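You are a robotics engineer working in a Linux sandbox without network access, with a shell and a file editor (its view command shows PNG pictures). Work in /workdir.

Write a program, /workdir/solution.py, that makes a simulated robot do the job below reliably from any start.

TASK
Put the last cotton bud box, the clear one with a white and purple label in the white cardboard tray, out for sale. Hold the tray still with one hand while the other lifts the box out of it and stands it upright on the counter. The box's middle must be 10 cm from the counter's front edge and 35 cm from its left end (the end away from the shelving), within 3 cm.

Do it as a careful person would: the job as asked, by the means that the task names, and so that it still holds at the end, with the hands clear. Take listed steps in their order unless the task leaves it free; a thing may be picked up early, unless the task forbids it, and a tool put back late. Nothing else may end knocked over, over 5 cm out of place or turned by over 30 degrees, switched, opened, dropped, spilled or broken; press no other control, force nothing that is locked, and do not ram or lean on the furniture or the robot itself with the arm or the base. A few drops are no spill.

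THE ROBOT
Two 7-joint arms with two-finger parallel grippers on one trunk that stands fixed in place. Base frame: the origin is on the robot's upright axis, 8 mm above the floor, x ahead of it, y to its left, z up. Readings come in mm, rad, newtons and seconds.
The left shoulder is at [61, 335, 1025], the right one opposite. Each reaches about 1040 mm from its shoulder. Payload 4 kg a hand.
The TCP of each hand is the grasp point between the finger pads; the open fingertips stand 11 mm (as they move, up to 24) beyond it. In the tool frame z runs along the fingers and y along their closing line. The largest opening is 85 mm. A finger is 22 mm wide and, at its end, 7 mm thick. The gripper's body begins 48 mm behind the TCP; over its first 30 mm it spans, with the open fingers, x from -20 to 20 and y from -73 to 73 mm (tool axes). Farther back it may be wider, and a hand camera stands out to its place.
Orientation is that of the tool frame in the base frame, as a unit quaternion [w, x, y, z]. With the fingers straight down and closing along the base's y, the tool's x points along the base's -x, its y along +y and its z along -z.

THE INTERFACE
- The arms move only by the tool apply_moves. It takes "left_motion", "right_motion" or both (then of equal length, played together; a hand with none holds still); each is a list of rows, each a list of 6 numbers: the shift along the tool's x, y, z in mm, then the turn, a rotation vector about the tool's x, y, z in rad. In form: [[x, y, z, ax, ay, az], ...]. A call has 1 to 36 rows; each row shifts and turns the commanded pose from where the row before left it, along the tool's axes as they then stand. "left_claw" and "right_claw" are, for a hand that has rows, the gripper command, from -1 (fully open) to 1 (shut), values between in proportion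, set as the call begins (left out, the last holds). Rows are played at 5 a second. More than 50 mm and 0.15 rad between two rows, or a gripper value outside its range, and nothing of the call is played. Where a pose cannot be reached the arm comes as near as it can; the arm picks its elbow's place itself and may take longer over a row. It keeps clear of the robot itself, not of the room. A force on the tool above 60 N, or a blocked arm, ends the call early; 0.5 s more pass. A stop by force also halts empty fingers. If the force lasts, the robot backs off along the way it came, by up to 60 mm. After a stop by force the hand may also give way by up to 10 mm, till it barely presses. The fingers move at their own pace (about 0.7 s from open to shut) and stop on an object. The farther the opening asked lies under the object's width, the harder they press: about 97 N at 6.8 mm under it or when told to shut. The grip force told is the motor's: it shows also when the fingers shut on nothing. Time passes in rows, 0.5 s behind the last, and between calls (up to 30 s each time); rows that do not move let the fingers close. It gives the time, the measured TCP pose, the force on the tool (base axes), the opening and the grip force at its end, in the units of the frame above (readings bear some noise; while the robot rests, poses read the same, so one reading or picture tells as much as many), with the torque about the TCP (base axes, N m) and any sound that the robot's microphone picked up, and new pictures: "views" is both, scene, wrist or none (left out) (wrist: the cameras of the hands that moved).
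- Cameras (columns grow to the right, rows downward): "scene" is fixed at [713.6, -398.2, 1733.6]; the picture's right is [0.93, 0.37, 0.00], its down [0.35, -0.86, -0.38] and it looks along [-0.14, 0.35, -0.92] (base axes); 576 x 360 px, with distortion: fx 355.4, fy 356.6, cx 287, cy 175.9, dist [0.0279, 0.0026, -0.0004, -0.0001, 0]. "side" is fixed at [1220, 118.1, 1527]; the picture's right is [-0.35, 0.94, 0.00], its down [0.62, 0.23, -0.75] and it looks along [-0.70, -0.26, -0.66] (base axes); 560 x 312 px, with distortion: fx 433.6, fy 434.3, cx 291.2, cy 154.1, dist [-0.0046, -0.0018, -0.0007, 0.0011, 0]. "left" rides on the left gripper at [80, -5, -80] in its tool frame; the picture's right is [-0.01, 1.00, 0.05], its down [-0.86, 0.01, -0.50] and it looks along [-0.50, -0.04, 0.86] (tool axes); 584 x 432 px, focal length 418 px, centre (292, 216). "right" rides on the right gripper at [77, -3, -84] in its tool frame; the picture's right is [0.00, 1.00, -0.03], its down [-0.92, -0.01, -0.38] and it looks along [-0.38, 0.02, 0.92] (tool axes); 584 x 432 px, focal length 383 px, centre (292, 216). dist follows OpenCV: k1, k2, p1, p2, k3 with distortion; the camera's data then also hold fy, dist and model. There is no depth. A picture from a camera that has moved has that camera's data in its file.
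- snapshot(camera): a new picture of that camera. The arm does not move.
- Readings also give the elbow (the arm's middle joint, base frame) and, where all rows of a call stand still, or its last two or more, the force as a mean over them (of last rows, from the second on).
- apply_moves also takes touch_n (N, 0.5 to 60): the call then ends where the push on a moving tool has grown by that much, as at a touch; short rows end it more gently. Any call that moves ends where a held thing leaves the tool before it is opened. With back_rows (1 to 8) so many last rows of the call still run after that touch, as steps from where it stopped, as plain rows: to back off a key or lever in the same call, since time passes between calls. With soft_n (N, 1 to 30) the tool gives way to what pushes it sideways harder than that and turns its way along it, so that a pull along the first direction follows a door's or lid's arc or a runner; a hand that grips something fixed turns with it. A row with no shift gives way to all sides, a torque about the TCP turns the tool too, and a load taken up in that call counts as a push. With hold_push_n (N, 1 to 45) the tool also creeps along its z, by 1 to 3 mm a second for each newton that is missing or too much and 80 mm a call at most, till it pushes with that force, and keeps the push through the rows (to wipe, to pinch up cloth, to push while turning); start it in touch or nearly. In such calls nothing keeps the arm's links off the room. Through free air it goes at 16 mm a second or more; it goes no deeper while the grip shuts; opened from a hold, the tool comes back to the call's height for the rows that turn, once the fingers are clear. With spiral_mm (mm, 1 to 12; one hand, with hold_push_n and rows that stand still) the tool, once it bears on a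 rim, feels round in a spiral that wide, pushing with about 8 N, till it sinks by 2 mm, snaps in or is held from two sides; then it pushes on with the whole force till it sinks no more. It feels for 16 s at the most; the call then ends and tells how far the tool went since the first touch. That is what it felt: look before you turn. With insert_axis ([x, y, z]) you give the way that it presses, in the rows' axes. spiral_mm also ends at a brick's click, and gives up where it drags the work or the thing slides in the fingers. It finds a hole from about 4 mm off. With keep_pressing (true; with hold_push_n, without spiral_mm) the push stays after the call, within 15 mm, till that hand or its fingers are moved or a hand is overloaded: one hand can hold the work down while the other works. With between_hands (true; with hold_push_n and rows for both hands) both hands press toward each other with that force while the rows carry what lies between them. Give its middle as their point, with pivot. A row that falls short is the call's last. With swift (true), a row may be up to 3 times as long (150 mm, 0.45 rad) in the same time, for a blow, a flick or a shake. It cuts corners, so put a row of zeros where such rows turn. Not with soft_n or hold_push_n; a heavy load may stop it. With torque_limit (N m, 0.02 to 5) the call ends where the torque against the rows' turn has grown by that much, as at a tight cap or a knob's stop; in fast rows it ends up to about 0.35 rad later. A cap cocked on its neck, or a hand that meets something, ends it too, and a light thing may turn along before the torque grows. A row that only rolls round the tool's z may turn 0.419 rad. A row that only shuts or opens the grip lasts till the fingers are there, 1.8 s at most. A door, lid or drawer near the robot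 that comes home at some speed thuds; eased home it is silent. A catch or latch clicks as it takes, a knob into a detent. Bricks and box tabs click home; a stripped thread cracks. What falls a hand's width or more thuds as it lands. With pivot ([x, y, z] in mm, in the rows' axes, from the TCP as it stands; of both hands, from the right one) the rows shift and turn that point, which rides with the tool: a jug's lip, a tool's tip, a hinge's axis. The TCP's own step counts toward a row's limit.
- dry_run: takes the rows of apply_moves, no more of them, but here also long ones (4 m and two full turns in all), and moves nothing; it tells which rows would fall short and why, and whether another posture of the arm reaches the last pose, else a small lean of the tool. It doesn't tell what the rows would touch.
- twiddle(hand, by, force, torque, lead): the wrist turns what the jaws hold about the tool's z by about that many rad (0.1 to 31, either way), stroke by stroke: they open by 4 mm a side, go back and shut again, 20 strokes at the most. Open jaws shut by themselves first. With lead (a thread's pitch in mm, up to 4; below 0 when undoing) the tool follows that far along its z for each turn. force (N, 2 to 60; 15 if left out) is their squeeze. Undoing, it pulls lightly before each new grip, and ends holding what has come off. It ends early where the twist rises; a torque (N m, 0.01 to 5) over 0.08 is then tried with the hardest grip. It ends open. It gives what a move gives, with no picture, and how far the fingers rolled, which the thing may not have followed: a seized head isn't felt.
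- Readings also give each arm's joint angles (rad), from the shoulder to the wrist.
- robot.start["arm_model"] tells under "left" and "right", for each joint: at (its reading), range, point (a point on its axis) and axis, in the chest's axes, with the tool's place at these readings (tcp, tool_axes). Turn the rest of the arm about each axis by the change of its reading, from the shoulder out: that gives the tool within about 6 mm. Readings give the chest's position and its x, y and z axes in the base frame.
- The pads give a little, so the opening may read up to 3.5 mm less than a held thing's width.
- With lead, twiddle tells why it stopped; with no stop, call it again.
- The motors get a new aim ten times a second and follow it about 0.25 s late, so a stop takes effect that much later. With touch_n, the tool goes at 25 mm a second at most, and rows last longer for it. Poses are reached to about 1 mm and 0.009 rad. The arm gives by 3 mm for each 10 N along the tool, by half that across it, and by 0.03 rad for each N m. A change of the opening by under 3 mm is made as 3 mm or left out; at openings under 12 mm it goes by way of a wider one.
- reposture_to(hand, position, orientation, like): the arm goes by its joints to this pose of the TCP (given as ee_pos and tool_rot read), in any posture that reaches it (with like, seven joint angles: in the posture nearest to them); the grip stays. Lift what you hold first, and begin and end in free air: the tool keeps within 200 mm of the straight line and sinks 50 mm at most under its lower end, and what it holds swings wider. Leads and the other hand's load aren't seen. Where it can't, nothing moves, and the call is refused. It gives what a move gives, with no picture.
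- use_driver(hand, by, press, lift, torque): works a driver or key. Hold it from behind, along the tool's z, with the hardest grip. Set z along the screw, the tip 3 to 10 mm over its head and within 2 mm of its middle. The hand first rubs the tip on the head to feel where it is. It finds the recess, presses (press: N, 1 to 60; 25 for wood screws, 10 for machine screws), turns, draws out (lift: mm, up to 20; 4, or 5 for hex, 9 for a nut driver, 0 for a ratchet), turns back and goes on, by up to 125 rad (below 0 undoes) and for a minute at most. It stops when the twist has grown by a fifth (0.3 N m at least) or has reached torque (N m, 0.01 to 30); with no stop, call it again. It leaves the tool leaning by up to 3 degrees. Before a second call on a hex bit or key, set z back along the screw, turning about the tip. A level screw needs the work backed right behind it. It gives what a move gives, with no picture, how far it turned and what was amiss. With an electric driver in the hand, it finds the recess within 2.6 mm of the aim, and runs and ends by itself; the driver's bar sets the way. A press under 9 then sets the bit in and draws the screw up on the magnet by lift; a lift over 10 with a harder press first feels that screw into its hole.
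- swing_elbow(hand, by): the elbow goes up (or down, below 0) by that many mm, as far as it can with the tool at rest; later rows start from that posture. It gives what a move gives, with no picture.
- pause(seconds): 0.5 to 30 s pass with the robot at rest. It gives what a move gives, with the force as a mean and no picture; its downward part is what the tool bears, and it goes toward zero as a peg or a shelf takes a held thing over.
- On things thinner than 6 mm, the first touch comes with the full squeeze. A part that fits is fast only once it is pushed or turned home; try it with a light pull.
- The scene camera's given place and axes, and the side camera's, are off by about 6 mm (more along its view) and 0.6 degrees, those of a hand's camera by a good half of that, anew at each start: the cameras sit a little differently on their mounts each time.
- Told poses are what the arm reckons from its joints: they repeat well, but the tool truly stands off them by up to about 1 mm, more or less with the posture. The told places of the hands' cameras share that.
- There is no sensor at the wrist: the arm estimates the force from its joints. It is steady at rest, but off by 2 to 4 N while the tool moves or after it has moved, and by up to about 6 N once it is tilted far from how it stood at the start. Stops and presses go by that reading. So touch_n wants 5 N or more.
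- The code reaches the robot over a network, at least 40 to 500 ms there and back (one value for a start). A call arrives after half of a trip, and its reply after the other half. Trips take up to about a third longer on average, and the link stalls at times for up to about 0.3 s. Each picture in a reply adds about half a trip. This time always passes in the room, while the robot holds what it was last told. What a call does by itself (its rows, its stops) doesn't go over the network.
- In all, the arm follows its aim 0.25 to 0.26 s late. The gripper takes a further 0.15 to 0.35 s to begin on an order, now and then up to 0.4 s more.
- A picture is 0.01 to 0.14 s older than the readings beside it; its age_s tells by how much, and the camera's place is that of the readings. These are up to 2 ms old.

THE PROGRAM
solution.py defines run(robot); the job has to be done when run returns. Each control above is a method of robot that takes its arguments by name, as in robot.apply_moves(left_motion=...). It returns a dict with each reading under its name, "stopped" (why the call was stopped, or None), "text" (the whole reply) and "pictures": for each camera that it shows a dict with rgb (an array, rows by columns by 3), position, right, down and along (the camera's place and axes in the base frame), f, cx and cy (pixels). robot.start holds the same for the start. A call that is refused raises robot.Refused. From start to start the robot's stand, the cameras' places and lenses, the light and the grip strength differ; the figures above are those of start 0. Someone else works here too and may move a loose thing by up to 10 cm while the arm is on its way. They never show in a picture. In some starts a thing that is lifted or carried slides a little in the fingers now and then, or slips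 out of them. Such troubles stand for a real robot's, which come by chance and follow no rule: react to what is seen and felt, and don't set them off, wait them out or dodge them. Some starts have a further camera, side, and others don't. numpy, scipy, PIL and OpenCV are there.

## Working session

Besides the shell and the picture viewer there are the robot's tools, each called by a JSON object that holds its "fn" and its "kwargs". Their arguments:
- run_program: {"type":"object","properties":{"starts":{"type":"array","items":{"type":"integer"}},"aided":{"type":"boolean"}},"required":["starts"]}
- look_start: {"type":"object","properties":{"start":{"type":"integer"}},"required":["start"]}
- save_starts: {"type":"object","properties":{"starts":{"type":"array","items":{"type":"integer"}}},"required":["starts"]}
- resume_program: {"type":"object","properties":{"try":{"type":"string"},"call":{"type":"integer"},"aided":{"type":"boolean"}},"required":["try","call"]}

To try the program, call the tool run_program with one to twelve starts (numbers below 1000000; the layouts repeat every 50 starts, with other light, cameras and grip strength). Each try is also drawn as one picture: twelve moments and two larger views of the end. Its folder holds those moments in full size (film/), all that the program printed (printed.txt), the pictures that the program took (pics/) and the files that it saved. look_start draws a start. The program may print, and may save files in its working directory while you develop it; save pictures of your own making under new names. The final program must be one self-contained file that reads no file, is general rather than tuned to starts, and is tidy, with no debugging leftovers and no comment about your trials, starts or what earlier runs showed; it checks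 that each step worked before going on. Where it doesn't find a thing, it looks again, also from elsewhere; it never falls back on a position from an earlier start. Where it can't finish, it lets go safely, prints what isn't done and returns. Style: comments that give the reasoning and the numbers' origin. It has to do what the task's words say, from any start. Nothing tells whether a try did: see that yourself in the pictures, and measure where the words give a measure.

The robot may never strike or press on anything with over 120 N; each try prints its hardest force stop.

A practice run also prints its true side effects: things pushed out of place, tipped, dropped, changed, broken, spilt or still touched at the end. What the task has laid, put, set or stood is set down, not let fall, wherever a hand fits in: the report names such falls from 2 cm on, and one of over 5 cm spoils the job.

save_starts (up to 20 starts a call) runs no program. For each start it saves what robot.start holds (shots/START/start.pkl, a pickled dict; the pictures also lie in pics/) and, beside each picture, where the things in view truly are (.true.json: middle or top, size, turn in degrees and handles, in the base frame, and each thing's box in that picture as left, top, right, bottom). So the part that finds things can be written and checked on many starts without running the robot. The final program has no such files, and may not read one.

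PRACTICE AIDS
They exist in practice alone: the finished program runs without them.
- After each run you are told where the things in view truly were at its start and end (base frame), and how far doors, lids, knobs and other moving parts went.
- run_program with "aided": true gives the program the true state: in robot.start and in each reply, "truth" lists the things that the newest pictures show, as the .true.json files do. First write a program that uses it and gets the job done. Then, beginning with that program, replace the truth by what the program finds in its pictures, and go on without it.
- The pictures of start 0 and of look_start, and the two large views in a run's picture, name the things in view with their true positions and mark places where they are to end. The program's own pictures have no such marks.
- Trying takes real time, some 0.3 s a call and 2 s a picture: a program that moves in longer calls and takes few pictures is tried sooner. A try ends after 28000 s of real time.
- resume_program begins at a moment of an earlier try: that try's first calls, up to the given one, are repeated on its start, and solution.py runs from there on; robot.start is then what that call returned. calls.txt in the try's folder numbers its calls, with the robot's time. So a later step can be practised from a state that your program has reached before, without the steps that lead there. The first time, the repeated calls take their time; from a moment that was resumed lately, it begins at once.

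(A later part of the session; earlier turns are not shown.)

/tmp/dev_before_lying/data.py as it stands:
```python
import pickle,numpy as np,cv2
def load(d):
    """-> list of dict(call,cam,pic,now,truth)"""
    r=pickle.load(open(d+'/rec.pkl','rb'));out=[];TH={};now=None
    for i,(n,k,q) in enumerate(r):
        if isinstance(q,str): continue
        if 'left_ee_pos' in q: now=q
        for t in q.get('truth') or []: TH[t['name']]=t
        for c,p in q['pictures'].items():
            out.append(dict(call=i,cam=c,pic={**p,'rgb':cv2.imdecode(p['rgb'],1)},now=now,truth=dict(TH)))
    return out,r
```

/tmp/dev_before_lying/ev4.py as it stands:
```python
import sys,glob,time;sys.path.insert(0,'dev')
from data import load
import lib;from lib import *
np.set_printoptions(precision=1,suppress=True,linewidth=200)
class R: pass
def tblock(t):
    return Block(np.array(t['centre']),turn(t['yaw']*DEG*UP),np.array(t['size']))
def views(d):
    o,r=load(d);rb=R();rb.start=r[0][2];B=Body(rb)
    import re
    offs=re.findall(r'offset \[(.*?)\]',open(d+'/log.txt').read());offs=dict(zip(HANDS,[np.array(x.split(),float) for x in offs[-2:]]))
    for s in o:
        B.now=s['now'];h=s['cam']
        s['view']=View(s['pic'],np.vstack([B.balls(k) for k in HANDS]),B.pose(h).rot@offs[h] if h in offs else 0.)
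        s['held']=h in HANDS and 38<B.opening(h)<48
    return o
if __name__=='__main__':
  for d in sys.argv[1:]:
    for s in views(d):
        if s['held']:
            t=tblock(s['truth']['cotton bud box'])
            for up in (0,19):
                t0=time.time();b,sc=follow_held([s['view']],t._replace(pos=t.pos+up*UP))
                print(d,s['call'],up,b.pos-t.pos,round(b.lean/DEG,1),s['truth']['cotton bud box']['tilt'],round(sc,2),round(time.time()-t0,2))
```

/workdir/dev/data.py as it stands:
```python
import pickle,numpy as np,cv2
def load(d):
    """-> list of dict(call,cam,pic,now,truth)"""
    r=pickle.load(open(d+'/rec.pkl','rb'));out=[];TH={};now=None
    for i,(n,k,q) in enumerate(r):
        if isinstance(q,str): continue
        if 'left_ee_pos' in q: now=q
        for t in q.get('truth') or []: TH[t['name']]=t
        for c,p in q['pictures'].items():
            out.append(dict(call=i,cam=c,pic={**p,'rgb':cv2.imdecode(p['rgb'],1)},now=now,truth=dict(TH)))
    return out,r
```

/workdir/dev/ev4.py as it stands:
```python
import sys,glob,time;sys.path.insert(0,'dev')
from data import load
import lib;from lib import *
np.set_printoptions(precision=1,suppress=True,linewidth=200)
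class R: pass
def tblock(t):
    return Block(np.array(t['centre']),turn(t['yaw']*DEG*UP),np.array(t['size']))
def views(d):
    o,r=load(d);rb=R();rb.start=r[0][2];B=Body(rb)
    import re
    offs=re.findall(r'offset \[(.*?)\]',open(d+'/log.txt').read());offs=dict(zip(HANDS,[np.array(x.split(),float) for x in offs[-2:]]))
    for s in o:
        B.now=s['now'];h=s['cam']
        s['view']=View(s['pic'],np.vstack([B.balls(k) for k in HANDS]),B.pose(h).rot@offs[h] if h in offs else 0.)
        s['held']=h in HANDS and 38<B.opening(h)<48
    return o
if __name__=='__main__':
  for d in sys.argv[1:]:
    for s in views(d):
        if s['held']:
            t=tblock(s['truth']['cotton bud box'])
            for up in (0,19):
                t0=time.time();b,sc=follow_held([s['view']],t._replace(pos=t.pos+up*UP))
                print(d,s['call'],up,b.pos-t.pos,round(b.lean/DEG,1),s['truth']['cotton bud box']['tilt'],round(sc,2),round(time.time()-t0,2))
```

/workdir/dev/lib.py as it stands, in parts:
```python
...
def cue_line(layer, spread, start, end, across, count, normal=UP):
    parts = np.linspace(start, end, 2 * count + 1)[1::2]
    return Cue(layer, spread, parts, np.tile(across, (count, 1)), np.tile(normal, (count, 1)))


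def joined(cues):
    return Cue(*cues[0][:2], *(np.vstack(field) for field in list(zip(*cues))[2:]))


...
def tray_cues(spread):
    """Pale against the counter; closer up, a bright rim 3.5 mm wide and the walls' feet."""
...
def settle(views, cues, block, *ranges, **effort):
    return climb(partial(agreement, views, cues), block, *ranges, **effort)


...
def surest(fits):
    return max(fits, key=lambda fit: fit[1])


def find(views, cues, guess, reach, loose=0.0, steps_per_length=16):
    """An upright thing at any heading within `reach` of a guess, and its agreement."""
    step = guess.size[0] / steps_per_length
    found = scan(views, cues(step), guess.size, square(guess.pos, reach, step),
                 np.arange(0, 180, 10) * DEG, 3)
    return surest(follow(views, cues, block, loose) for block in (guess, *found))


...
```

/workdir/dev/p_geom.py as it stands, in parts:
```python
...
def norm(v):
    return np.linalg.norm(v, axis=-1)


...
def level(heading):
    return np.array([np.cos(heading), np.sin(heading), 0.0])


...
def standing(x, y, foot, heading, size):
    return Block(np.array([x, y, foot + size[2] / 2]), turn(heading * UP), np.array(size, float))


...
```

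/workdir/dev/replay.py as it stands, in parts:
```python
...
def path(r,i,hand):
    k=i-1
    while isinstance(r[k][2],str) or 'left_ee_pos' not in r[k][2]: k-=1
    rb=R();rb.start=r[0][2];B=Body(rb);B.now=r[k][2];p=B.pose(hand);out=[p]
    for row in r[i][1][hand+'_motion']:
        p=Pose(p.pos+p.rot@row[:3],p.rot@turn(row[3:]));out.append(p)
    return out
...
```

```bash
cd /workdir && cat > dev/ev26.py <<'E'
import sys;sys.path.insert(0,'dev')
from ev4 import *
def f0(V,g): return find(V,tray_cues,g,130)
def f1(V,g):
    c=[g]+[find([v],tray_cues,g,130)[0] for v in V]
    F=[]
    for b in c:
        b,r=settle(V,tray_cues(2.5),b,(3,3,0),(0,0,0.03));b,f=settle(V,tray_cues(1.2),b,(1,1,0),(0,0,0.012),rounds=6);F.append((b,(r+f)/2))
    return surest(F)
def tc(spread):
    if spread>4:
        feet=[]
        for s in (-1,1):
            feet+=[cue_line("pale", spread, (-1, s, -1), (1, s, -1), (0, s, 0), 8, (0, s, 0)),cue_line("pale", spread, (s,-1,-1), (s,1,-1), (s,0,0), 6, (s,0,0)),
                   cue_line("pale", spread, (-1, s, 1), (1, s, 1), (0, s, 0), 8, (0, -s, 0.2)),cue_line("pale", spread, (s,-1,1), (s,1,1), (s,0,0), 6, (-s,0,0.2))]
        return [joined(feet)]
    return tray_cues(spread)
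def f2(V,g): return find(V,tc,g,130)
rng=np.random.default_rng(0);S={}
for d in sorted(glob.glob('runs/01[3-9]*'))[int(sys.argv[1])::2]:
    o=[s for s in views(d) if s['call']>0]
    for a,b in zip(o,o[1:]):
        if a['cam']=='left' and b['cam']=='right' and b['call']==a['call']+1:
            tt=tblock(b['truth']['display tray']);t=standing(*tt.pos[:2],tt.foot,tt.heading+np.pi/2,tt.size[[1,0,2]])
            g=t._replace(pos=t.pos+rng.choice([3,80])*level(rng.uniform(0,7)))
            for f in (f0,f1,f2):
                x,sc=f([a['view'],b['view']],g);e=norm(x.pos-t.pos);S.setdefault(f.__name__,[]).append((e,sc))
                if e>6 or sc<.33: print(d,a['call'],f.__name__,round(e),round(sc,2),round(norm(g.pos-t.pos)),flush=True)
for k,v in S.items(): v=np.array(v);print(k,len(v),(v[:,0]>6).sum(),np.median(v[:,0]),100*np.percentile(v[v[:,0]<6,1],[0,5,50]))
E
export OMP_NUM_THREADS=1 OPENBLAS_NUM_THREADS=1; (python3 dev/ev26.py 0 > /tmp/a0 2>&1 & python3 dev/ev26.py 1 > /tmp/a1 2>&1; wait); cat /tmp/a0 /tmp/a1
```

```text
runs/013_start16 11 f0 4 0.32 3
runs/013_start16 11 f1 4 0.32 3
runs/013_start16 11 f2 4 0.32 3
runs/013_start16 42 f0 3 0.27 80
runs/013_start16 42 f1 3 0.27 80
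runs/013_start16 42 f2 3 0.27 80
runs/013_start16 48 f0 5 0.29 80
runs/013_start16 48 f1 5 0.29 80
runs/013_start16 48 f2 5 0.29 80
runs/013_start16 51 f0 4 0.33 3
runs/013_start16 51 f1 4 0.33 3
runs/013_start16 51 f2 4 0.33 3
runs/013_start20 26 f0 2 0.29 3
runs/013_start20 26 f1 2 0.29 3
runs/013_start20 26 f2 2 0.29 3
runs/015_start20 154 f0 1 0.33 80
runs/015_start20 205 f0 1 0.31 80
runs/015_start20 205 f1 24 0.25 80
runs/015_start20 205 f2 1 0.31 80
runs/015_start20 256 f0 1 0.32 3
runs/015_start20 256 f1 1 0.32 3
runs/015_start20 256 f2 1 0.32 3
runs/016_start71 11 f0 3 0.27 3
runs/016_start71 11 f1 3 0.27 3
runs/016_start71 11 f2 3 0.27 3
runs/017_start99 23 f0 3 0.3 3
runs/017_start99 23 f1 3 0.3 3
runs/017_start99 23 f2 3 0.3 3
runs/017_start99 26 f0 2 0.3 80
runs/017_start99 26 f1 2 0.3 80
runs/017_start99 26 f2 2 0.3 80
runs/019_start78 15 f0 1 0.3 80
runs/019_start78 15 f1 2 0.3 80
runs/019_start78 15 f2 2 0.3 80
runs/019_start78 39 f0 204 0.31 80
runs/019_start78 39 f1 4 0.27 80
runs/019_start78 39 f2 4 0.27 80
runs/019_start78 56 f0 3 0.21 3
runs/019_start78 56 f1 3 0.22 3
runs/019_start78 56 f2 3 0.22 3
runs/019_start78 60 f0 2 0.33 80
runs/019_start78 60 f1 2 0.33 80
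runs/019_start78 60 f2 2 0.33 80
f0 107 1 1.4867199869949839 [21.5 29.6 44.3]
f1 107 1 1.511188628289668 [21.5 29.4 44.3]
f2 107 0 1.495443604198655 [21.5 29.4 44.3]
runs/013_start15 86 f0 46 0.03 80
runs/013_start15 86 f1 42 0.04 80
runs/013_start15 86 f2 5 0.03 80
runs/014_start18 150 f0 2 0.32 3
runs/014_start18 150 f1 2 0.32 3
runs/014_start18 150 f2 2 0.32 3
runs/014_start18 154 f0 131 0.15 80
runs/014_start18 154 f1 94 0.14 80
runs/014_start18 154 f2 101 0.13 80
runs/014_start8 55 f0 4 0.27 3
runs/014_start8 55 f1 4 0.27 3
runs/014_start8 55 f2 4 0.27 3
runs/014_start8 95 f0 22 0.11 80
runs/014_start8 95 f1 22 0.11 80
runs/014_start8 95 f2 46 0.22 80
runs/014_start8 104 f0 1 0.27 3
runs/014_start8 104 f1 1 0.27 3
runs/014_start8 104 f2 1 0.27 3
runs/015_start18 86 f0 23 0.08 80
runs/015_start18 86 f1 78 0.07 80
runs/015_start18 86 f2 44 0.18 80
runs/015_start18 114 f0 2 0.15 3
runs/015_start18 114 f1 2 0.15 3
runs/015_start18 114 f2 44 0.17 3
runs/015_start18 123 f0 1 0.27 3
runs/015_start18 123 f1 1 0.27 3
runs/015_start18 123 f2 1 0.27 3
runs/015_start32 80 f0 29 0.14 80
runs/015_start32 80 f1 23 0.14 80
runs/015_start32 80 f2 3 0.16 80
runs/015_start32 107 f0 1 0.16 3
runs/015_start32 107 f1 1 0.16 3
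runs/015_start32 107 f2 1 0.16 3
runs/015_start32 116 f0 3 0.28 80
runs/015_start32 116 f1 3 0.28 80
runs/015_start32 116 f2 3 0.28 80
runs/017_start78 11 f0 2 0.29 80
runs/017_start78 11 f1 2 0.29 80
runs/017_start78 11 f2 2 0.29 80
runs/017_start78 19 f0 2 0.26 3
runs/017_start78 19 f1 2 0.26 3
runs/017_start78 19 f2 2 0.26 3
runs/017_start78 27 f0 1 0.25 3
runs/017_start78 27 f1 1 0.25 3
runs/017_start78 27 f2 1 0.25 3
runs/017_start78 40 f1 20 0.42 80
f0 121 5 1.323875239137898 [14.9 26.8 42.1]
f1 121 6 1.3361379312543544 [14.9 26.8 42.3]
f2 121 4 1.3260645757459903 [ 3.3 26.6 42. ]
```

```bash
cd /workdir && wc -l dev/p_*.py && cat dev/mk.sh && cat dev/p_geom.py
```

```text
  138 dev/p_counter.py
  247 dev/p_geom.py
  583 dev/p_job.py
  113 dev/p_motion.py
  282 dev/p_plan.py
  352 dev/p_see.py
 1715 total
cd /workdir; cat dev/p_geom.py dev/p_see.py $(ls dev/p_counter.py dev/p_fallen.py 2>/dev/null) $(ls dev/p_plan.py 2>/dev/null) dev/p_motion.py $(ls dev/p_job.py 2>/dev/null) > dev/lib.py
cat dev/lib.py $1 dev/t_log.py > solution.py
"""Hold the display tray with one hand while the other stands the cotton bud box on the counter.

The cameras find the counter's corner, the tray and the box, and a fingertip feels the
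counter's height. One hand pinches a wall of the tray; the other grips the box across its
narrow side, lifts it over the rim and sets it down by touch. Every step is checked by sight
or feel, and if one fails the hands stand back, look again and plan anew.

Lengths are in mm and angles in rad, in the robot's base frame unless said otherwise.
"""
from collections import namedtuple
from contextlib import suppress
from functools import partial
from itertools import product

import cv2
import numpy as np
from scipy.ndimage import distance_transform_edt, map_coordinates
from scipy.optimize import least_squares
from scipy.spatial.distance import cdist
from scipy.spatial.transform import Rotation

# The task's own measures.
FROM_FRONT, FROM_LEFT_END = 100.0, 350.0

# Rough length, width and height of the two articles, by which they are recognised before
# they are measured in the pictures.
TRAY_SIZE = np.array([190.0, 128.0, 35.0])
BOX_SIZE = np.array([107.0, 43.0, 76.0])
# The order of the box's three sizes in each way that it can rest.
UPRIGHT, FLAT, ON_END = [0, 1, 2], [0, 2, 1], [2, 1, 0]
CARD = 4.0  # thickness of the tray's floor and walls

# From the gripper's description.
FULL_OPENING = 85.0
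PAD_HALF = 11.0   # half a finger's width
LINK_HALF = 20.0  # half the width of the links and the body behind the fingers

# Upper arm and forearm add up to 735 mm; the last 17 mm would need a straight elbow.
WRIST_REACH = 718.0

HANDS = ("left", "right")
OTHER = {"left": "right", "right": "left"}
SIDE = {"left": 1.0, "right": -1.0}
UP = np.array([0.0, 0.0, 1.0])
DEG = np.pi / 180


def _note(*a): pass


class Trouble(Exception):
    """A step did not work; the message says which."""


# ------------------------------------------------------------------------------ geometry

Pose = namedtuple("Pose", "pos rot")


def norm(v):
    return np.linalg.norm(v, axis=-1)


def wrap(angle, period=2 * np.pi):
    return (angle + period / 2) % period - period / 2


def level(heading):
    return np.array([np.cos(heading), np.sin(heading), 0.0])


def heading_of(v):
    return np.arctan2(v[1], v[0])


def turn(rotvec):
    return Rotation.from_rotvec(rotvec).as_matrix()


def turn_between(a, b):
    """Rotation vector from orientation a to orientation b, in a's axes."""
    return Rotation.from_matrix(a.T @ b).as_rotvec()


def close(a, b, shift, angle):
    return norm(a.pos - b.pos) < shift and norm(turn_between(a.rot, b.rot)) < angle


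def aim(heading, tilt):
    """Fingers down but tilted toward a heading, closing line level, camera on the upper side."""
    z = np.sin(tilt) * level(heading) - np.cos(tilt) * UP
    x = np.cos(tilt) * level(heading) + np.sin(tilt) * UP
    return np.column_stack([x, np.cross(z, x), z])


def shifted(pose, by):
    return Pose(pose.pos + by, pose.rot)


def rolled(pose, angle=np.pi):
    return Pose(pose.pos, pose.rot @ turn(angle * UP))


def swivelled(thing, centre, angle):
    """A pose or block turned about the vertical through a point."""
    change = turn(angle * UP)
    return thing._replace(pos=centre + change @ (thing.pos - centre), rot=change @ thing.rot)


def carried(thing, old, new):
    """Where a pose or block gets to when what it is fixed to goes from one place to another."""
    change = new.rot @ old.rot.T
    return thing._replace(pos=new.pos + change @ (thing.pos - old.pos), rot=change @ thing.rot)


def between(a, b, part):
    return Pose(a.pos + part * (b.pos - a.pos), a.rot @ turn(part * turn_between(a.rot, b.rot)))


class Block(namedtuple("Block", "pos rot size")):
    """A cuboid: its middle, its axes (length, width, height) as columns, and its size."""

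    @property
    def heading(self):
        return heading_of(self.rot[:, 0])

    @property
    def lean(self):
        return np.arccos(np.clip(self.rot[2, 2], -1, 1))

    @property
    def flat(self):
        return self.size[2] < self.size[1]

    @property
    def on_end(self):
        return self.size[2] > self.size[0]

    @property
    def top(self):
        return self.pos[2] + np.abs(self.rot[2]) @ self.size / 2

    @property
    def foot(self):
        return 2 * self.pos[2] - self.top

    def at(self, parts):
        """Points given in parts of the half sizes: (1, 1, 1) is a top corner."""
        return self.pos + (np.asarray(parts) * self.size / 2) @ self.rot.T

    def distance(self, points):
        over = np.abs((points - self.pos) @ self.rot) - self.size / 2
        return norm(np.maximum(over, 0)) + np.minimum(over.max(-1), 0)

    def gap(self, balls):
        return (self.distance(balls[:, :3]) - balls[:, 3]).min()


def standing(x, y, foot, heading, size):
    return Block(np.array([x, y, foot + size[2] / 2]), turn(heading * UP), np.array(size, float))


def walls_of(tray):
    walls = []
    for axis, side in product((0, 1), (-1, 1)):
        size = tray.size.copy()
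        size[axis] = CARD
        walls.append(Block(tray.pos + side * tray.rot[:, axis] * (tray.size[axis] - CARD) / 2,
                           tray.rot, size))
    return walls


def tip_reach(opening):
    """How far the fingertips stand beyond the TCP: they swing on 57.5 mm links, which gives
    the stated 11 mm when open and 24 mm when shut."""
    return np.sqrt(57.5 ** 2 - (opening / 2 - 5.5) ** 2) - 33.0


def hand_balls(pose, opening):
    """Balls (x, y, z, radius) that cover the fingers, their links, the camera and the wrist."""
    half, tip = opening / 2, tip_reach(opening)
    finger = [(x, half + 4, tip - back, 7) for x in (-5, 5) for back in (6, 19, 32)]
    finger += [(0, half + 13, tip - 47, 18), (0, half / 2 + 42, tip - 68, 15),
               (0, half / 4 + 48, tip - 90, 17)]
    balls = finger + [(x, -y, z, r) for x, y, z, r in finger]
    balls += [(84, y, -94, 22) for y in (-34, 0, 34)] + [(55, 0, -115, 22), (0, 0, -82, 36)]
    balls += [(0, 0, z, 46) for z in (-125, -170, -215, -260)] + [(0, 0, -310, 64)]
    balls = np.array(balls, float)
    balls[:, :3] = pose.pos + balls[:, :3] @ pose.rot.T
    return balls


def block_balls(block):
    """Small balls on a block's corners, edges and faces."""
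    points = block.at(list(product((-0.9, -0.45, 0, 0.45, 0.9), (-0.75, 0.75), (-0.85, 0, 0.85))))
    return np.column_stack([points, np.full(len(points), 8.0)])


def gap(a, b):
    return (cdist(a[:, :3], b[:, :3]) - a[:, 3:] - b[:, 3]).min()


class Arm:
    """An arm as shoulder, elbow and wrist: enough to judge reach and clearance."""

    def __init__(self, hand, start):
        model = start["arm_model"][hand]
        shoulder, elbow, wrist = np.array(model["point"])[[1, 3, 5]]
        self.side = SIDE[hand]
        self.shoulder = np.array(start["chest position"]) + shoulder @ np.array(start["chest axes"])
        self.upper, self.fore = norm(elbow - shoulder), norm(wrist - elbow)
        self.hand_length = norm(np.array(model["tcp"]) - wrist)

    def wrist(self, pose):
        return pose.pos - self.hand_length * pose.rot[:, 2]

    def bearing(self, point):
        return heading_of(point - self.shoulder)

    def stretch(self, pose):
        return norm(self.wrist(pose) - self.shoulder)

    def reaches(self, *poses, spare=0):
        """The wrist is in reach, 400 mm or more from the shoulder so that the elbow has room,
        and bent back by less than its joint's 117 degrees (the cosine of 115 is -0.42)."""
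        return all(400 < self.stretch(p) < WRIST_REACH + spare
                   and (self.wrist(p) - self.shoulder) @ p.rot[:, 2] > -0.42 * self.stretch(p)
                   for p in poses)

    def elbow(self, pose, swing):
        """The elbow's place when it is swung outward by an angle from its highest."""
        line = self.wrist(pose) - self.shoulder
        length = norm(line)
        line = line / length
        along = (length ** 2 + self.upper ** 2 - self.fore ** 2) / (2 * length)
        high = UP - line[2] * line
        out = self.side * np.array([-line[1], line[0], 0.0])
        off = (np.cos(swing) * high + np.sin(swing) * out) / norm(high)
        return self.shoulder + along * line + np.sqrt(max(self.upper ** 2 - along ** 2, 0)) * off

    def balls(self, pose, opening, elbow=None):
        """The hand's balls and the arm's, whose links are about 100 mm thick."""
        elbow = self.elbow(pose, 30 * DEG) if elbow is None else elbow
        links = np.vstack([np.linspace(self.wrist(pose), elbow, 8)[1:],
                           np.linspace(elbow, self.shoulder, 8)[1:4]])
        return np.vstack([hand_balls(pose, opening), np.column_stack([links, np.full(10, 54.0)])])
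```

```bash
cd /workdir && cat dev/p_see.py
```

```text
# -------------------------------------------------------------------------------- seeing

def blurred(image, sigma):
    return cv2.GaussianBlur(image, (0, 0), max(sigma, 0.5))


class View:
    """A picture with its camera. What the robot's own parts hide reads as NaN."""

    def __init__(self, picture, hiding=(), offset=0.0):
        self.pos = np.array(picture["position"], float) + offset
        self.axes = np.array([picture[name] for name in ("right", "down", "along")], float)
        self.focal = picture["f"], picture.get("fy", picture["f"])
        self.centre = picture["cx"], picture["cy"]
        self.radial = [float(k) for k in picture.get("dist", (0, 0))[:2]]
        # In logarithms, exposure and colour cast are constants that drop out of differences.
        red, green, blue = np.log(np.asarray(picture["rgb"], np.float32) + 8).transpose(2, 0, 1)
        grey, pale = (red + green + blue) / 3, (red + green) / 2 - blue
        self.layers = {"grey": grey, "light": np.exp(grey) / 600, "red": red - green,
                       "pale": 2 * pale,      # white card against the blue counter
                       "white": grey + pale}  # the same, and lit card against shaded card
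        self.hidden = np.zeros(grey.shape, np.float32)
        for ball in hiding:
            self._hide(ball)
        self._maps = {}

    def _hide(self, ball):
        ray = ball[:3] - self.pos
        if ray @ self.axes[2] < 1.3 * ball[3]:
            return
        a = np.cross(ray, self.axes[1])
        b = np.cross(ray, a)
        angles = np.linspace(0, 2 * np.pi, 16)[:, None]
        circle = np.cos(angles) * a / norm(a) + np.sin(angles) * b / norm(b)
        rim = ball[:3] + (ball[3] + 2) * circle
        outline = np.clip(np.stack(self.project(rim), -1), -5000, 5000).astype(np.int32)
        cv2.fillConvexPoly(self.hidden, outline, np.nan)

    def project(self, points):
        x, y, z = np.moveaxis((points - self.pos) @ self.axes.T, -1, 0).astype(np.float32)
        z = np.maximum(z, 0.1)
        x, y = x / z, y / z
        r2 = np.minimum(x * x + y * y, 1.5)
        bend = 1 + r2 * (self.radial[0] + r2 * self.radial[1])
        return self.centre[0] + self.focal[0] * bend * x, self.centre[1] + self.focal[1] * bend * y

    def map(self, layer, blur, near):
        """A layer, blurred over so many mm at the distance of the point `near`."""
        per_mm = 1.1 ** round(np.log(self.focal[0] / norm(near - self.pos)) / np.log(1.1))
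        key = layer, blur, per_mm
        if key not in self._maps:
            if layer == "dots":
                # The buds' heads, 5 mm apart, vary in every direction; plain edges do not.
                fine = blurred(self.layers["grey"], 0.7 * per_mm)
                strength = cv2.cornerMinEigenVal(fine, 2 * max(int(2.5 * per_mm), 1) + 1)
                image = 0.15 * np.log(np.sqrt(np.abs(strength)) * per_mm + 0.01)
            else:
                image = self.layers[layer]
            self._maps[key] = blurred(image, blur * per_mm) + self.hidden
        return self._maps[key]

    def read(self, layer, blur, points):
        """A layer's values where a (rows, columns, 3) array of points shows."""
        u, v = self.project(points)
        image = self.map(layer, blur, points[len(points) // 2].mean(0))
        return cv2.remap(image, u.astype(np.float32), v.astype(np.float32), cv2.INTER_LINEAR,
                         borderValue=np.nan)


# A thing is recognised by cues: places on it (in parts of its half sizes) where a layer
# falls along a direction, on a face with a given normal. `spread` is how far to both sides
# of the place the layer is read: wide cues draw a rough guess in, narrow ones pin it down.
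Cue = namedtuple("Cue", "layer spread parts across normal")


def cue_line(layer, spread, start, end, across, count, normal=UP):
    parts = np.linspace(start, end, 2 * count + 1)[1::2]
    return Cue(layer, spread, parts, np.tile(across, (count, 1)), np.tile(normal, (count, 1)))


def joined(cues):
    return Cue(*cues[0][:2], *(np.vstack(field) for field in list(zip(*cues))[2:]))


def cue_frame(layer, spread, x, y, counts, outward=1, middle=(0, 0)):
    """A rectangle on the top face, with half sizes x and y, at which a layer falls outward."""
    sides = []
    for s in (-1, 1):
        way = s * outward
        sides += [cue_line(layer, spread, (-x, s * y, 1), (x, s * y, 1), (0, way, 0), counts[0]),
                  cue_line(layer, spread, (s * x, -y, 1), (s * x, y, 1), (way, 0, 0), counts[1])]
    frame = joined(sides)
    return frame._replace(parts=frame.parts + (*middle, 0))


def tray_cues(spread):
    """Pale against the counter; closer up, a bright rim 3.5 mm wide and the walls' feet."""
    if spread > 4:
        return [cue_frame("pale", spread, 1, 1, (8, 6))]
    x, y = 1 - 3.5 / (TRAY_SIZE[:2] / 2)
    feet = [cue_line("pale", spread, (-1, s, -1), (1, s, -1), (0, 0.7 * s, -0.7), 14, (0, s, 0))
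            for s in (-1, 1)]
    return [joined([cue_frame("white", spread, 1, 1, (24, 18)),
                    cue_frame("white", spread, x, y, (16, 12), -1)]), joined(feet)]


def lid_cues(spread):
    """A field of dots; closer up, a bright 9 by 14 mm seal on each end, and the lid's outline."""
    cues = [cue_frame("dots", max(spread, 4.0), 0.97, 0.95, (10, 4))]
    if spread < 4:
        cues.append(joined([cue_frame("grey", spread, 0.082, 0.335, (4, 6), 1, (0.918 * s, 0))
                            for s in (-1, 1)]))
    if spread < 1.5:
        x, y = 1 - 1.8 / (BOX_SIZE[:2] / 2)
        cues.append(joined([cue_frame("grey", spread, 1, 1, (18, 8)),
                            cue_frame("grey", spread, x, y, (18, 8), -1)]))
    return cues


# The rectangles that mark the box's other faces, with the lid toward +y on a label and
# toward +x on an end: layer, half sizes, cues per side, 1 for light or -1 for dark, middle.
FACES = {
    "front": [("grey", 0.265, 0.635, (6, 12), -1, (-0.715, 0.035)),  # purple block
              ("grey", 0.715, 0.635, (12, 6), 1, (0.265, 0.035)),    # rest of the label
              ("grey", 0.595, 0.115, (10, 2), -1, (0.275, 0.375))],  # brand name
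    "back": [("grey", 0.985, 0.635, (16, 6), 1, (0, 0.035)),         # label
             ("grey", 0.285, 0.23, (12, 8), -1, (0.545, -0.03)),     # bar code
             ("grey", 0.515, 0.07, (10, 2), -1, (-0.335, 0.45))],    # heading
    "end": [("pale", 1, 1, (10, 6), 1, (0, 0)),                      # outline
            ("grey", 0.09, 0.33, (2, 6), 1, (0.575, 0)),             # end of the seal
            ("grey", 0.055, 0.33, (1, 6), -1, (0.72, 0))],           # the seal's stripe
}


def face_cues(face, way, spread):
    """One of those faces; a `way` of -1 turns it half round."""
    return [cue_frame(layer, spread, *frame, way * np.array(middle))
            for layer, *frame, middle in FACES[face]]


def agreement(views, cues, pos, rot, size):
    """For each of many placings of a thing, how well its cues show.

    That is the mean of their votes: about 0 by chance, and 0.3 where a third of them show."""
    total, seen = np.zeros(len(pos)), np.zeros(len(pos))
    to_base = rot.transpose(0, 2, 1)
    for cue in cues:
        places = pos[:, None] + (cue.parts * size[:, None] / 2) @ to_base
        across = cue.spread * cue.across @ to_base
        normal = cue.normal @ to_base
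        for view in views:
            ray = view.pos - places
            # A face seen at less than about 20 degrees counts for less.
            weight = np.clip(3 * (ray * normal).sum(-1) / norm(ray), 0, 1)
            high, low = (view.read(cue.layer, 0.55 * cue.spread, places + s * across)
                         for s in (-1, 1))
            # A step of a fifth is a full vote, so one strong edge can't outvote the rest.
            vote = np.tanh((high - low) / 0.2)
            weight[np.isnan(vote)] = 0
            total += (weight * np.nan_to_num(vote)).sum(1)
            seen += weight.sum(1)
    # The added count keeps a placing that is nearly out of sight from winning on a few cues.
    return total / (seen + 0.25 * len(views) * sum(len(cue.parts) for cue in cues))


def varied(block, changes):
    """Placings from rows of nine changes in the block's own axes: shift, turn and growth.

    The middle of the top face stays put under turn and growth, since the cues lie there."""
    rot = block.rot @ turn(changes[:, 3:6])
    size = block.size + changes[:, 6:]
    pos = block.at(UP) + changes[:, :3] @ block.rot.T - rot[:, :, 2] * size[:, 2:] / 2
    return pos, rot, size


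def climb(rate, block, shift, turning=(0, 0, 0), growth=(0, 0, 0), rounds=8, count=120):
    """The best rated placing near a block, by the cross-entropy method, and its rating."""
    random = np.random.default_rng(0)
    scale = np.array([*shift, *turning, *growth], float)
    mean, shape = np.zeros(9), np.eye(9)
    best = mean
    for _ in range(rounds):
        tries = np.vstack([best, mean, random.multivariate_normal(mean, shape, count)])
        scores = rate(*varied(block, tries * scale))
        # A slight pull to the guess decides what the pictures leave open.
        order = np.argsort(0.001 * (tries[:, scale > 0] ** 2).sum(1) - scores)
        best, score, elite = tries[order[0]], scores[order[0]], tries[order[:count // 8]]
        shape = 0.25 * shape + 0.75 * (elite - mean).T @ (elite - mean) / len(elite)
        mean = elite.mean(0)
    return Block(*(field[0] for field in varied(block, best[None] * scale))), score


def settle(views, cues, block, *ranges, **effort):
    return climb(partial(agreement, views, cues), block, *ranges, **effort)


def scan(views, cues, size, places, headings, keep):
    """The few best distinct placings of an upright thing among all places and headings."""
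    sizes = np.tile(size, (len(places), 1))
    scores = np.array([agreement(views, cues, places, turn(h * UP)[None], sizes) for h in headings])
    found = []
    for _ in range(keep):
        h, p = np.unravel_index(scores.argmax(), scores.shape)
        found.append(Block(places[p], turn(headings[h] * UP), size))
        alike = np.abs(wrap(headings - headings[h], np.pi)) < 0.5
        scores[np.ix_(alike, norm(places - places[p]) < size[1] / 3)] = -1
    return found


def square(middle, reach, step):
    steps = np.arange(-reach, reach + 1, step)
    return middle + np.array([(x, y, 0.0) for x in steps for y in steps])


def follow(views, cues, block, loose=0.0):
    """An upright thing within some mm of a guess whose height may be off by `loose`."""
    block, _ = settle(views, cues(5), block, (4, 4, loose), (0, 0, 0.06), rounds=4)
    block, rough = settle(views, cues(2.5), block, (4, 4, loose), (0, 0, 0.04))
    block, fine = settle(views, cues(1.2), block, (1, 1, loose / 3), (0, 0, 0.012), rounds=6)
    return block, (rough + fine) / 2


def surest(fits):
    return max(fits, key=lambda fit: fit[1])


def find(views, cues, guess, reach, loose=0.0, steps_per_length=16):
    """An upright thing at any heading within `reach` of a guess, and its agreement."""
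    step = guess.size[0] / steps_per_length
    found = scan(views, cues(step), guess.size, square(guess.pos, reach, step),
                 np.arange(0, 180, 10) * DEG, 3)
    return surest(follow(views, cues, block, loose) for block in (guess, *found))


def find_leaning(views, size, tray):
    """A box that has come down with one end on the tray's rim, and its agreement."""
    places, rots = [], []
    for wall, way, lean, skew in product(walls_of(tray), (-1, 1), np.arange(19, 42, 3) * DEG,
                                         np.arange(-40, 41, 10) * DEG):
        along, down = wall.rot[:, wall.size.argmax()], way * wall.rot[:, wall.size.argmin()]
        tilt = turn(lean * np.cross(UP, down))
        rot = tilt @ turn((heading_of(down) + skew) * UP)
        # From astride the rim it slides down its own slope until a corner meets the ground.
        astride = Block(wall.at(UP) + size[2] / 2 * rot[:, 2], rot, size)
        middle = astride.pos + (astride.foot - tray.foot - CARD / 2) / np.sin(lean) * tilt @ down
        for offset in np.arange(-wall.size.max() / 2, wall.size.max() / 2, 7):
            places.append(middle + offset * along)
            rots.append(rot)
    scores = agreement(views, lid_cues(7), np.array(places), np.array(rots), size[None])
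    fits = []
    for i in np.argsort(-scores)[:5]:
        box, _ = settle(views, lid_cues(5), Block(places[i], rots[i], size), (4, 4, 2), (0.04,) * 3)
        box, rough = settle(views, lid_cues(2.5), box, (3, 3, 2), (0.04,) * 3, rounds=12)
        box, fine = settle(views, lid_cues(1.2), box, (1, 1, 1), (0.02,) * 3)
        fits.append((box, (rough + fine) / 2))
    return surest(fits)


def find_fallen(views, guess, reach):
    """A box that lies flat or stands on its end, as the guess does, and its agreement."""
    fits = []
    for face, way in product(("front", "back") if guess.flat else ("end",), (1, -1)):
        cues = partial(face_cues, face, way)
        box, _ = find(views, cues, guess, reach, 1.5, 30)
        # Any pale or dark patch fits one rectangle, so the worst of the three counts.
        score = min(settle(views, [cue], box, (0.3, 0.3, 0), rounds=1)[1] for cue in cues(1.5))
        fits.append((box if way > 0 else swivelled(box, box.pos, np.pi), score))
    _note("lying", np.array([100 * f[1] for f in fits]))
    return surest(fits)


def triangulate(views, cues, guess, reach):
    """An upright thing with its top where the views' lines of sight to it meet.

    None if they don't meet, as when the thing was moved between the pictures."""
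    blocks, scores = zip(*(find([view], cues, guess, reach, 8) for view in views))
    eyes = np.array([view.pos for view in views])
    rays = np.array([block.at(UP) for block in blocks]) - eyes
    across = np.array([np.eye(3) - np.outer(ray, ray) / (ray @ ray) for ray in rays])
    top = np.linalg.solve(across.sum(0), np.einsum("vij,vj->i", across, eyes))
    misses = norm(np.einsum("vij,vj->vi", across, top - eyes))
    # Each camera's place is good to about 3 mm.
    if min(scores) < 0.25 or misses.max() > 8:
        return None
    return blocks[0]._replace(pos=top - guess.size[2] / 2 * UP)


def measure(view, cues, thing, foot, height):
    """The place, length and width of an upright thing whose heights are known."""
    fits = []
    # Rows of buds can pass for the lid's outline, so the search sets out from three sizes.
    for scale in (0.96, 1.0, 1.04):
        block = standing(*thing.pos[:2], foot, thing.heading, [*scale * thing.size[:2], height])
        growth = block.size * (0.015, 0.015, 0)
        block, rough = settle([view], cues(2.5), block, (3, 3, 0), (0, 0, 0.02), growth, 10, 160)
        block, fine = settle([view], cues(1.2), block, (1, 1, 0), (0, 0, 0.01), growth, 14, 200)
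        fits.append((block, rough + fine))
    return surest(fits)[0]


def follow_held(first, gripped, view):
    """Where a held box is now, and how well it fits there: about 1 at best, 0 by chance.

    The hand's view `first` shows it just after it was gripped, placed as `gripped`. Between
    the fingers it mainly slides and pitches, and the lid's fine pattern tells by how much."""
    def pattern(view, points):
        return view.read("grey", 0.5, points) - view.read("grey", 2.0, points)

    def rate(pos, rot, size):
        points = pos[:, None] + (parts * gripped.size / 2) @ rot.transpose(0, 2, 1)
        seen = np.nan_to_num(pattern(view, points))
        # The rows of buds repeat, so the lid's ends have to tell which row is which.
        return (seen @ wanted / (norm(seen) * norm(wanted) + 1e-6)
                + 0.4 * agreement([view], lid_cues(2.5), pos, rot, size))

    box = carried(gripped, Pose(first.pos, first.axes.T), Pose(view.pos, view.axes.T))
    parts = np.array(list(product(np.linspace(-1, 1, 64), np.linspace(-0.95, 0.95, 22), [0.95])))
    wanted = pattern(first, gripped.at(parts)[None])[0]
    parts, wanted = parts[np.isfinite(wanted)], wanted[np.isfinite(wanted)]
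    fits = []
    for pitch in np.arange(-24, 25, 2) * DEG:
        pos, rot, size = varied(box, np.array([(x, 0, z, 0, pitch, 0, 0, 0, 0)
                                               for x in range(-30, 31) for z in range(-36, 5, 2)]))
        scores = rate(pos, rot, size)
        fits.append((Block(pos[scores.argmax()], rot[0], box.size), scores.max()))
    slid = [block for block, _ in sorted(fits, key=lambda fit: -fit[1])[:3]]
    return surest(climb(rate, block, (1, 0.7, 1), (0.03,) * 3) for block in (box, *slid))


def camera_offset(pictures, pose, opening):
    """How far a hand's camera truly sits from its told place, in the tool's axes.

    The open fingers serve as a gauge. They show alike in all of that camera's pictures, so
    the brightest value of each pixel gives them dark on a light ground. `pose` is that of
    the last picture."""
    view = View({**pictures[-1], "rgb": np.max([p["rgb"] for p in pictures], axis=0)})
    pads = Block(pose.pos + (tip_reach(opening) - 15) * pose.rot[:, 2], pose.rot,
                 np.array([2 * PAD_HALF, opening, 30.0]))
    seen = pads
    for spread, loose in ((2.5, 3.0), (1.0, 1.5), (0.5, 0.7)):
        edges = []
        for s in (-1, 1):
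            edges += [cue_line("light", spread, (-1, s, -1), (-1, s, 0.8), (0, s, 0), 12, -UP),
                      cue_line("light", spread, (-0.8, s, 1), (0.8, s, 1), (0, s, 0), 12, -UP),
                      cue_line("light", spread, (1, 1.03 * s, 1), (1, 1.13 * s, 1), -UP, 8, -UP)]
        seen, score = settle([view], [joined(edges)], seen, (loose,) * 3)
    offset = (pads.pos - seen.pos) @ pose.rot
    _note("offset", offset, 100 * score)
    # The told place is good to some mm; much more than that would be a false match.
    return offset if score > 0.15 and norm(offset) < 15 else np.zeros(3)
```

```bash
cd /workdir && cat dev/p_counter.py
```

```text
# --------------------------------------------------------------------------- the counter

RED = 0.3  # the trim has a third more red to green than the picture as a whole, or above


class Counter(namedtuple("Counter", "origin heading")):
    """The counter's top: a point on its front edge and the heading that leads in from there."""

    @property
    def inward(self):
        return level(self.heading)

    @property
    def leftward(self):
        return level(self.heading + np.pi / 2)

    @property
    def height(self):
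        return self.origin[2]

    def at(self, depth, left):
        return self.origin + depth * self.inward + left * self.leftward

    def grid(self, depths, lefts):
        return self.at(np.asarray(depths)[:, None, None], np.asarray(lefts)[None, :, None])

    def place_of(self, points):
        return (points - self.origin) @ self.inward, (points - self.origin) @ self.leftward


def trim_points(view, height):
    """Where the red trim of the front edge borders on the top, laid on a plane at a height.

    Drawers and doors are red too, so only red with no more red behind it counts."""
    grid = Counter(height * UP, 0.0).grid(np.arange(300, 1150, 2.0), np.arange(-700, 800, 10.0))
    redness = view.read("red", 1.0, grid) - np.median(view.layers["red"])
    red = redness > RED
    passed = np.cumsum(red, axis=0)
    last = red[:-60] & (passed[60:] == passed[:-60]) & ~np.isnan(redness[4:-56])
    return grid[:-60][last]


def find_front_edge(views, heights):
    """The level line, at one of these heights, on which most trim of all views falls; or None."""
    middle = np.mean(heights)
    traces = [(view.pos, trim_points(view, middle)) for view in views]
    best = np.zeros((0, 3))
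    for height in heights:
        points = np.vstack([eye + (trace - eye) * (eye[2] - height) / (eye[2] - middle)
                            for eye, trace in traces])
        for heading in np.arange(-25, 25, 0.5) * DEG if len(points) else ():
            depth = points @ level(heading)
            ordered = np.sort(depth)
            # A band 10 mm wide allows for the cameras' errors.
            counts = np.searchsorted(ordered, ordered + 10) - np.arange(len(depth))
            if counts.max() > len(best):
                near = ordered[counts.argmax()]
                best = points[(depth >= near) & (depth < near + 10)]
    if len(best) < 18:  # under 180 mm of trim gives no sure heading
        return None
    slope, x = np.polyfit(best[:, 1], best[:, 0], 1)
    return Counter(np.array([x, 0.0, best[0, 2]]), -np.arctan(slope))


def find_left_end(view, counter):
    """The counter with its origin at the front left corner, or None if that is not in view.

    There the trim ends, and along a line inward the blue top gives way to the floor."""
    lefts = counter.place_of(view.pos)[1] + np.arange(-300, 400, 2.0)
    top = counter.grid(np.arange(15, 200, 5.0), lefts)
    trim = view.read("red", 1.0, counter.grid(np.arange(-14, 10, 2.0), lefts)).max(0)
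    trim -= np.median(view.layers["red"])
    if not (trim > RED).any():
        return None
    last_red = lefts[trim > RED].max()
    bare = lefts[(trim < RED) & (lefts > last_red)]
    if len(bare) < 10:
        return None
    inner, outer = (view.read("pale", 2.0, top + s * 4 * counter.leftward) for s in (-1, 1))
    votes = np.tanh((outer - inner) / 0.15)
    step = np.nansum(votes, 0) / (np.isfinite(votes).sum(0) + 5)
    step[(lefts < last_red - 15) | (lefts > bare[0] + 15)] = 0
    _note("end", last_red, bare[0], lefts[step.argmax()], 100 * step.max())
    if step.max() < 0.25:
        return None
    return Counter(counter.at(0, lefts[step.argmax()]), counter.heading)


def spot_tray(views, counter):
    """A rough place of the tray on the front part of the counter, or None."""
    places = counter.grid(np.arange(50, 300, 12.0), np.arange(-650, 500, 12.0)).reshape(-1, 3)
    places = places + TRAY_SIZE[2] / 2 * UP
    headings = np.arange(0, 180, 12) * DEG
    fits = [follow([view], tray_cues, tray, 12) for view in views
            for tray in scan([view], tray_cues(12), TRAY_SIZE, places, headings, 3)]
    tray, score = surest(fits)
    _note("spot", tray.pos, np.array([100 * f[1] for f in fits]))
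    return tray.pos if score > 0.35 else None


class Clutter:
    """A map of where other things stand on the counter: wherever its own colour doesn't show."""

    CELL = 5.0

    def __init__(self, counter):
        self.counter = counter
        self.cells = counter.grid(np.arange(0, 420, self.CELL), -np.arange(0, 1000, self.CELL))
        self.taken = np.zeros(self.cells.shape[:2], bool)
        self.distances = np.full(self.taken.shape, 1000.0)

    def update(self, views, known):
        """Take in new views, leaving out what the known blocks cover or hide."""
        seen, bare = np.zeros_like(self.taken), np.zeros_like(self.taken)
        for view in views:
            colour = np.stack([view.read(layer, 3.0, self.cells)
                               for layer in ("pale", "red", "grey")], -1)
            ray = (view.pos - self.cells) / (view.pos[2] - self.counter.height)
            for block, height in product(known, range(0, 110, 15)):
                colour[block.distance(self.cells + height * ray) < 18] = np.nan
            visible = np.isfinite(colour).all(-1)
            front = colour[4:45][visible[4:45]]
            if len(front) > 300:
                seen |= visible
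                # Shadows darken the top but hardly tint it.
                bare |= (np.abs(colour - np.median(front, axis=0)) < (0.17, 0.12, 0.45)).all(-1)
        self.taken[seen] = ~bare[seen]
        self.taken[:4], self.taken[:, :4] = False, False
        solid = cv2.morphologyEx(self.taken.astype(np.uint8), cv2.MORPH_OPEN, np.ones((3, 3)))
        solid[-1] = 1
        self.distances = self.CELL * distance_transform_edt(solid == 0)

    def distance(self, points):
        depth, left = self.counter.place_of(points)
        return map_coordinates(self.distances, [depth / self.CELL, -left / self.CELL],
                               order=1, mode="nearest")
```

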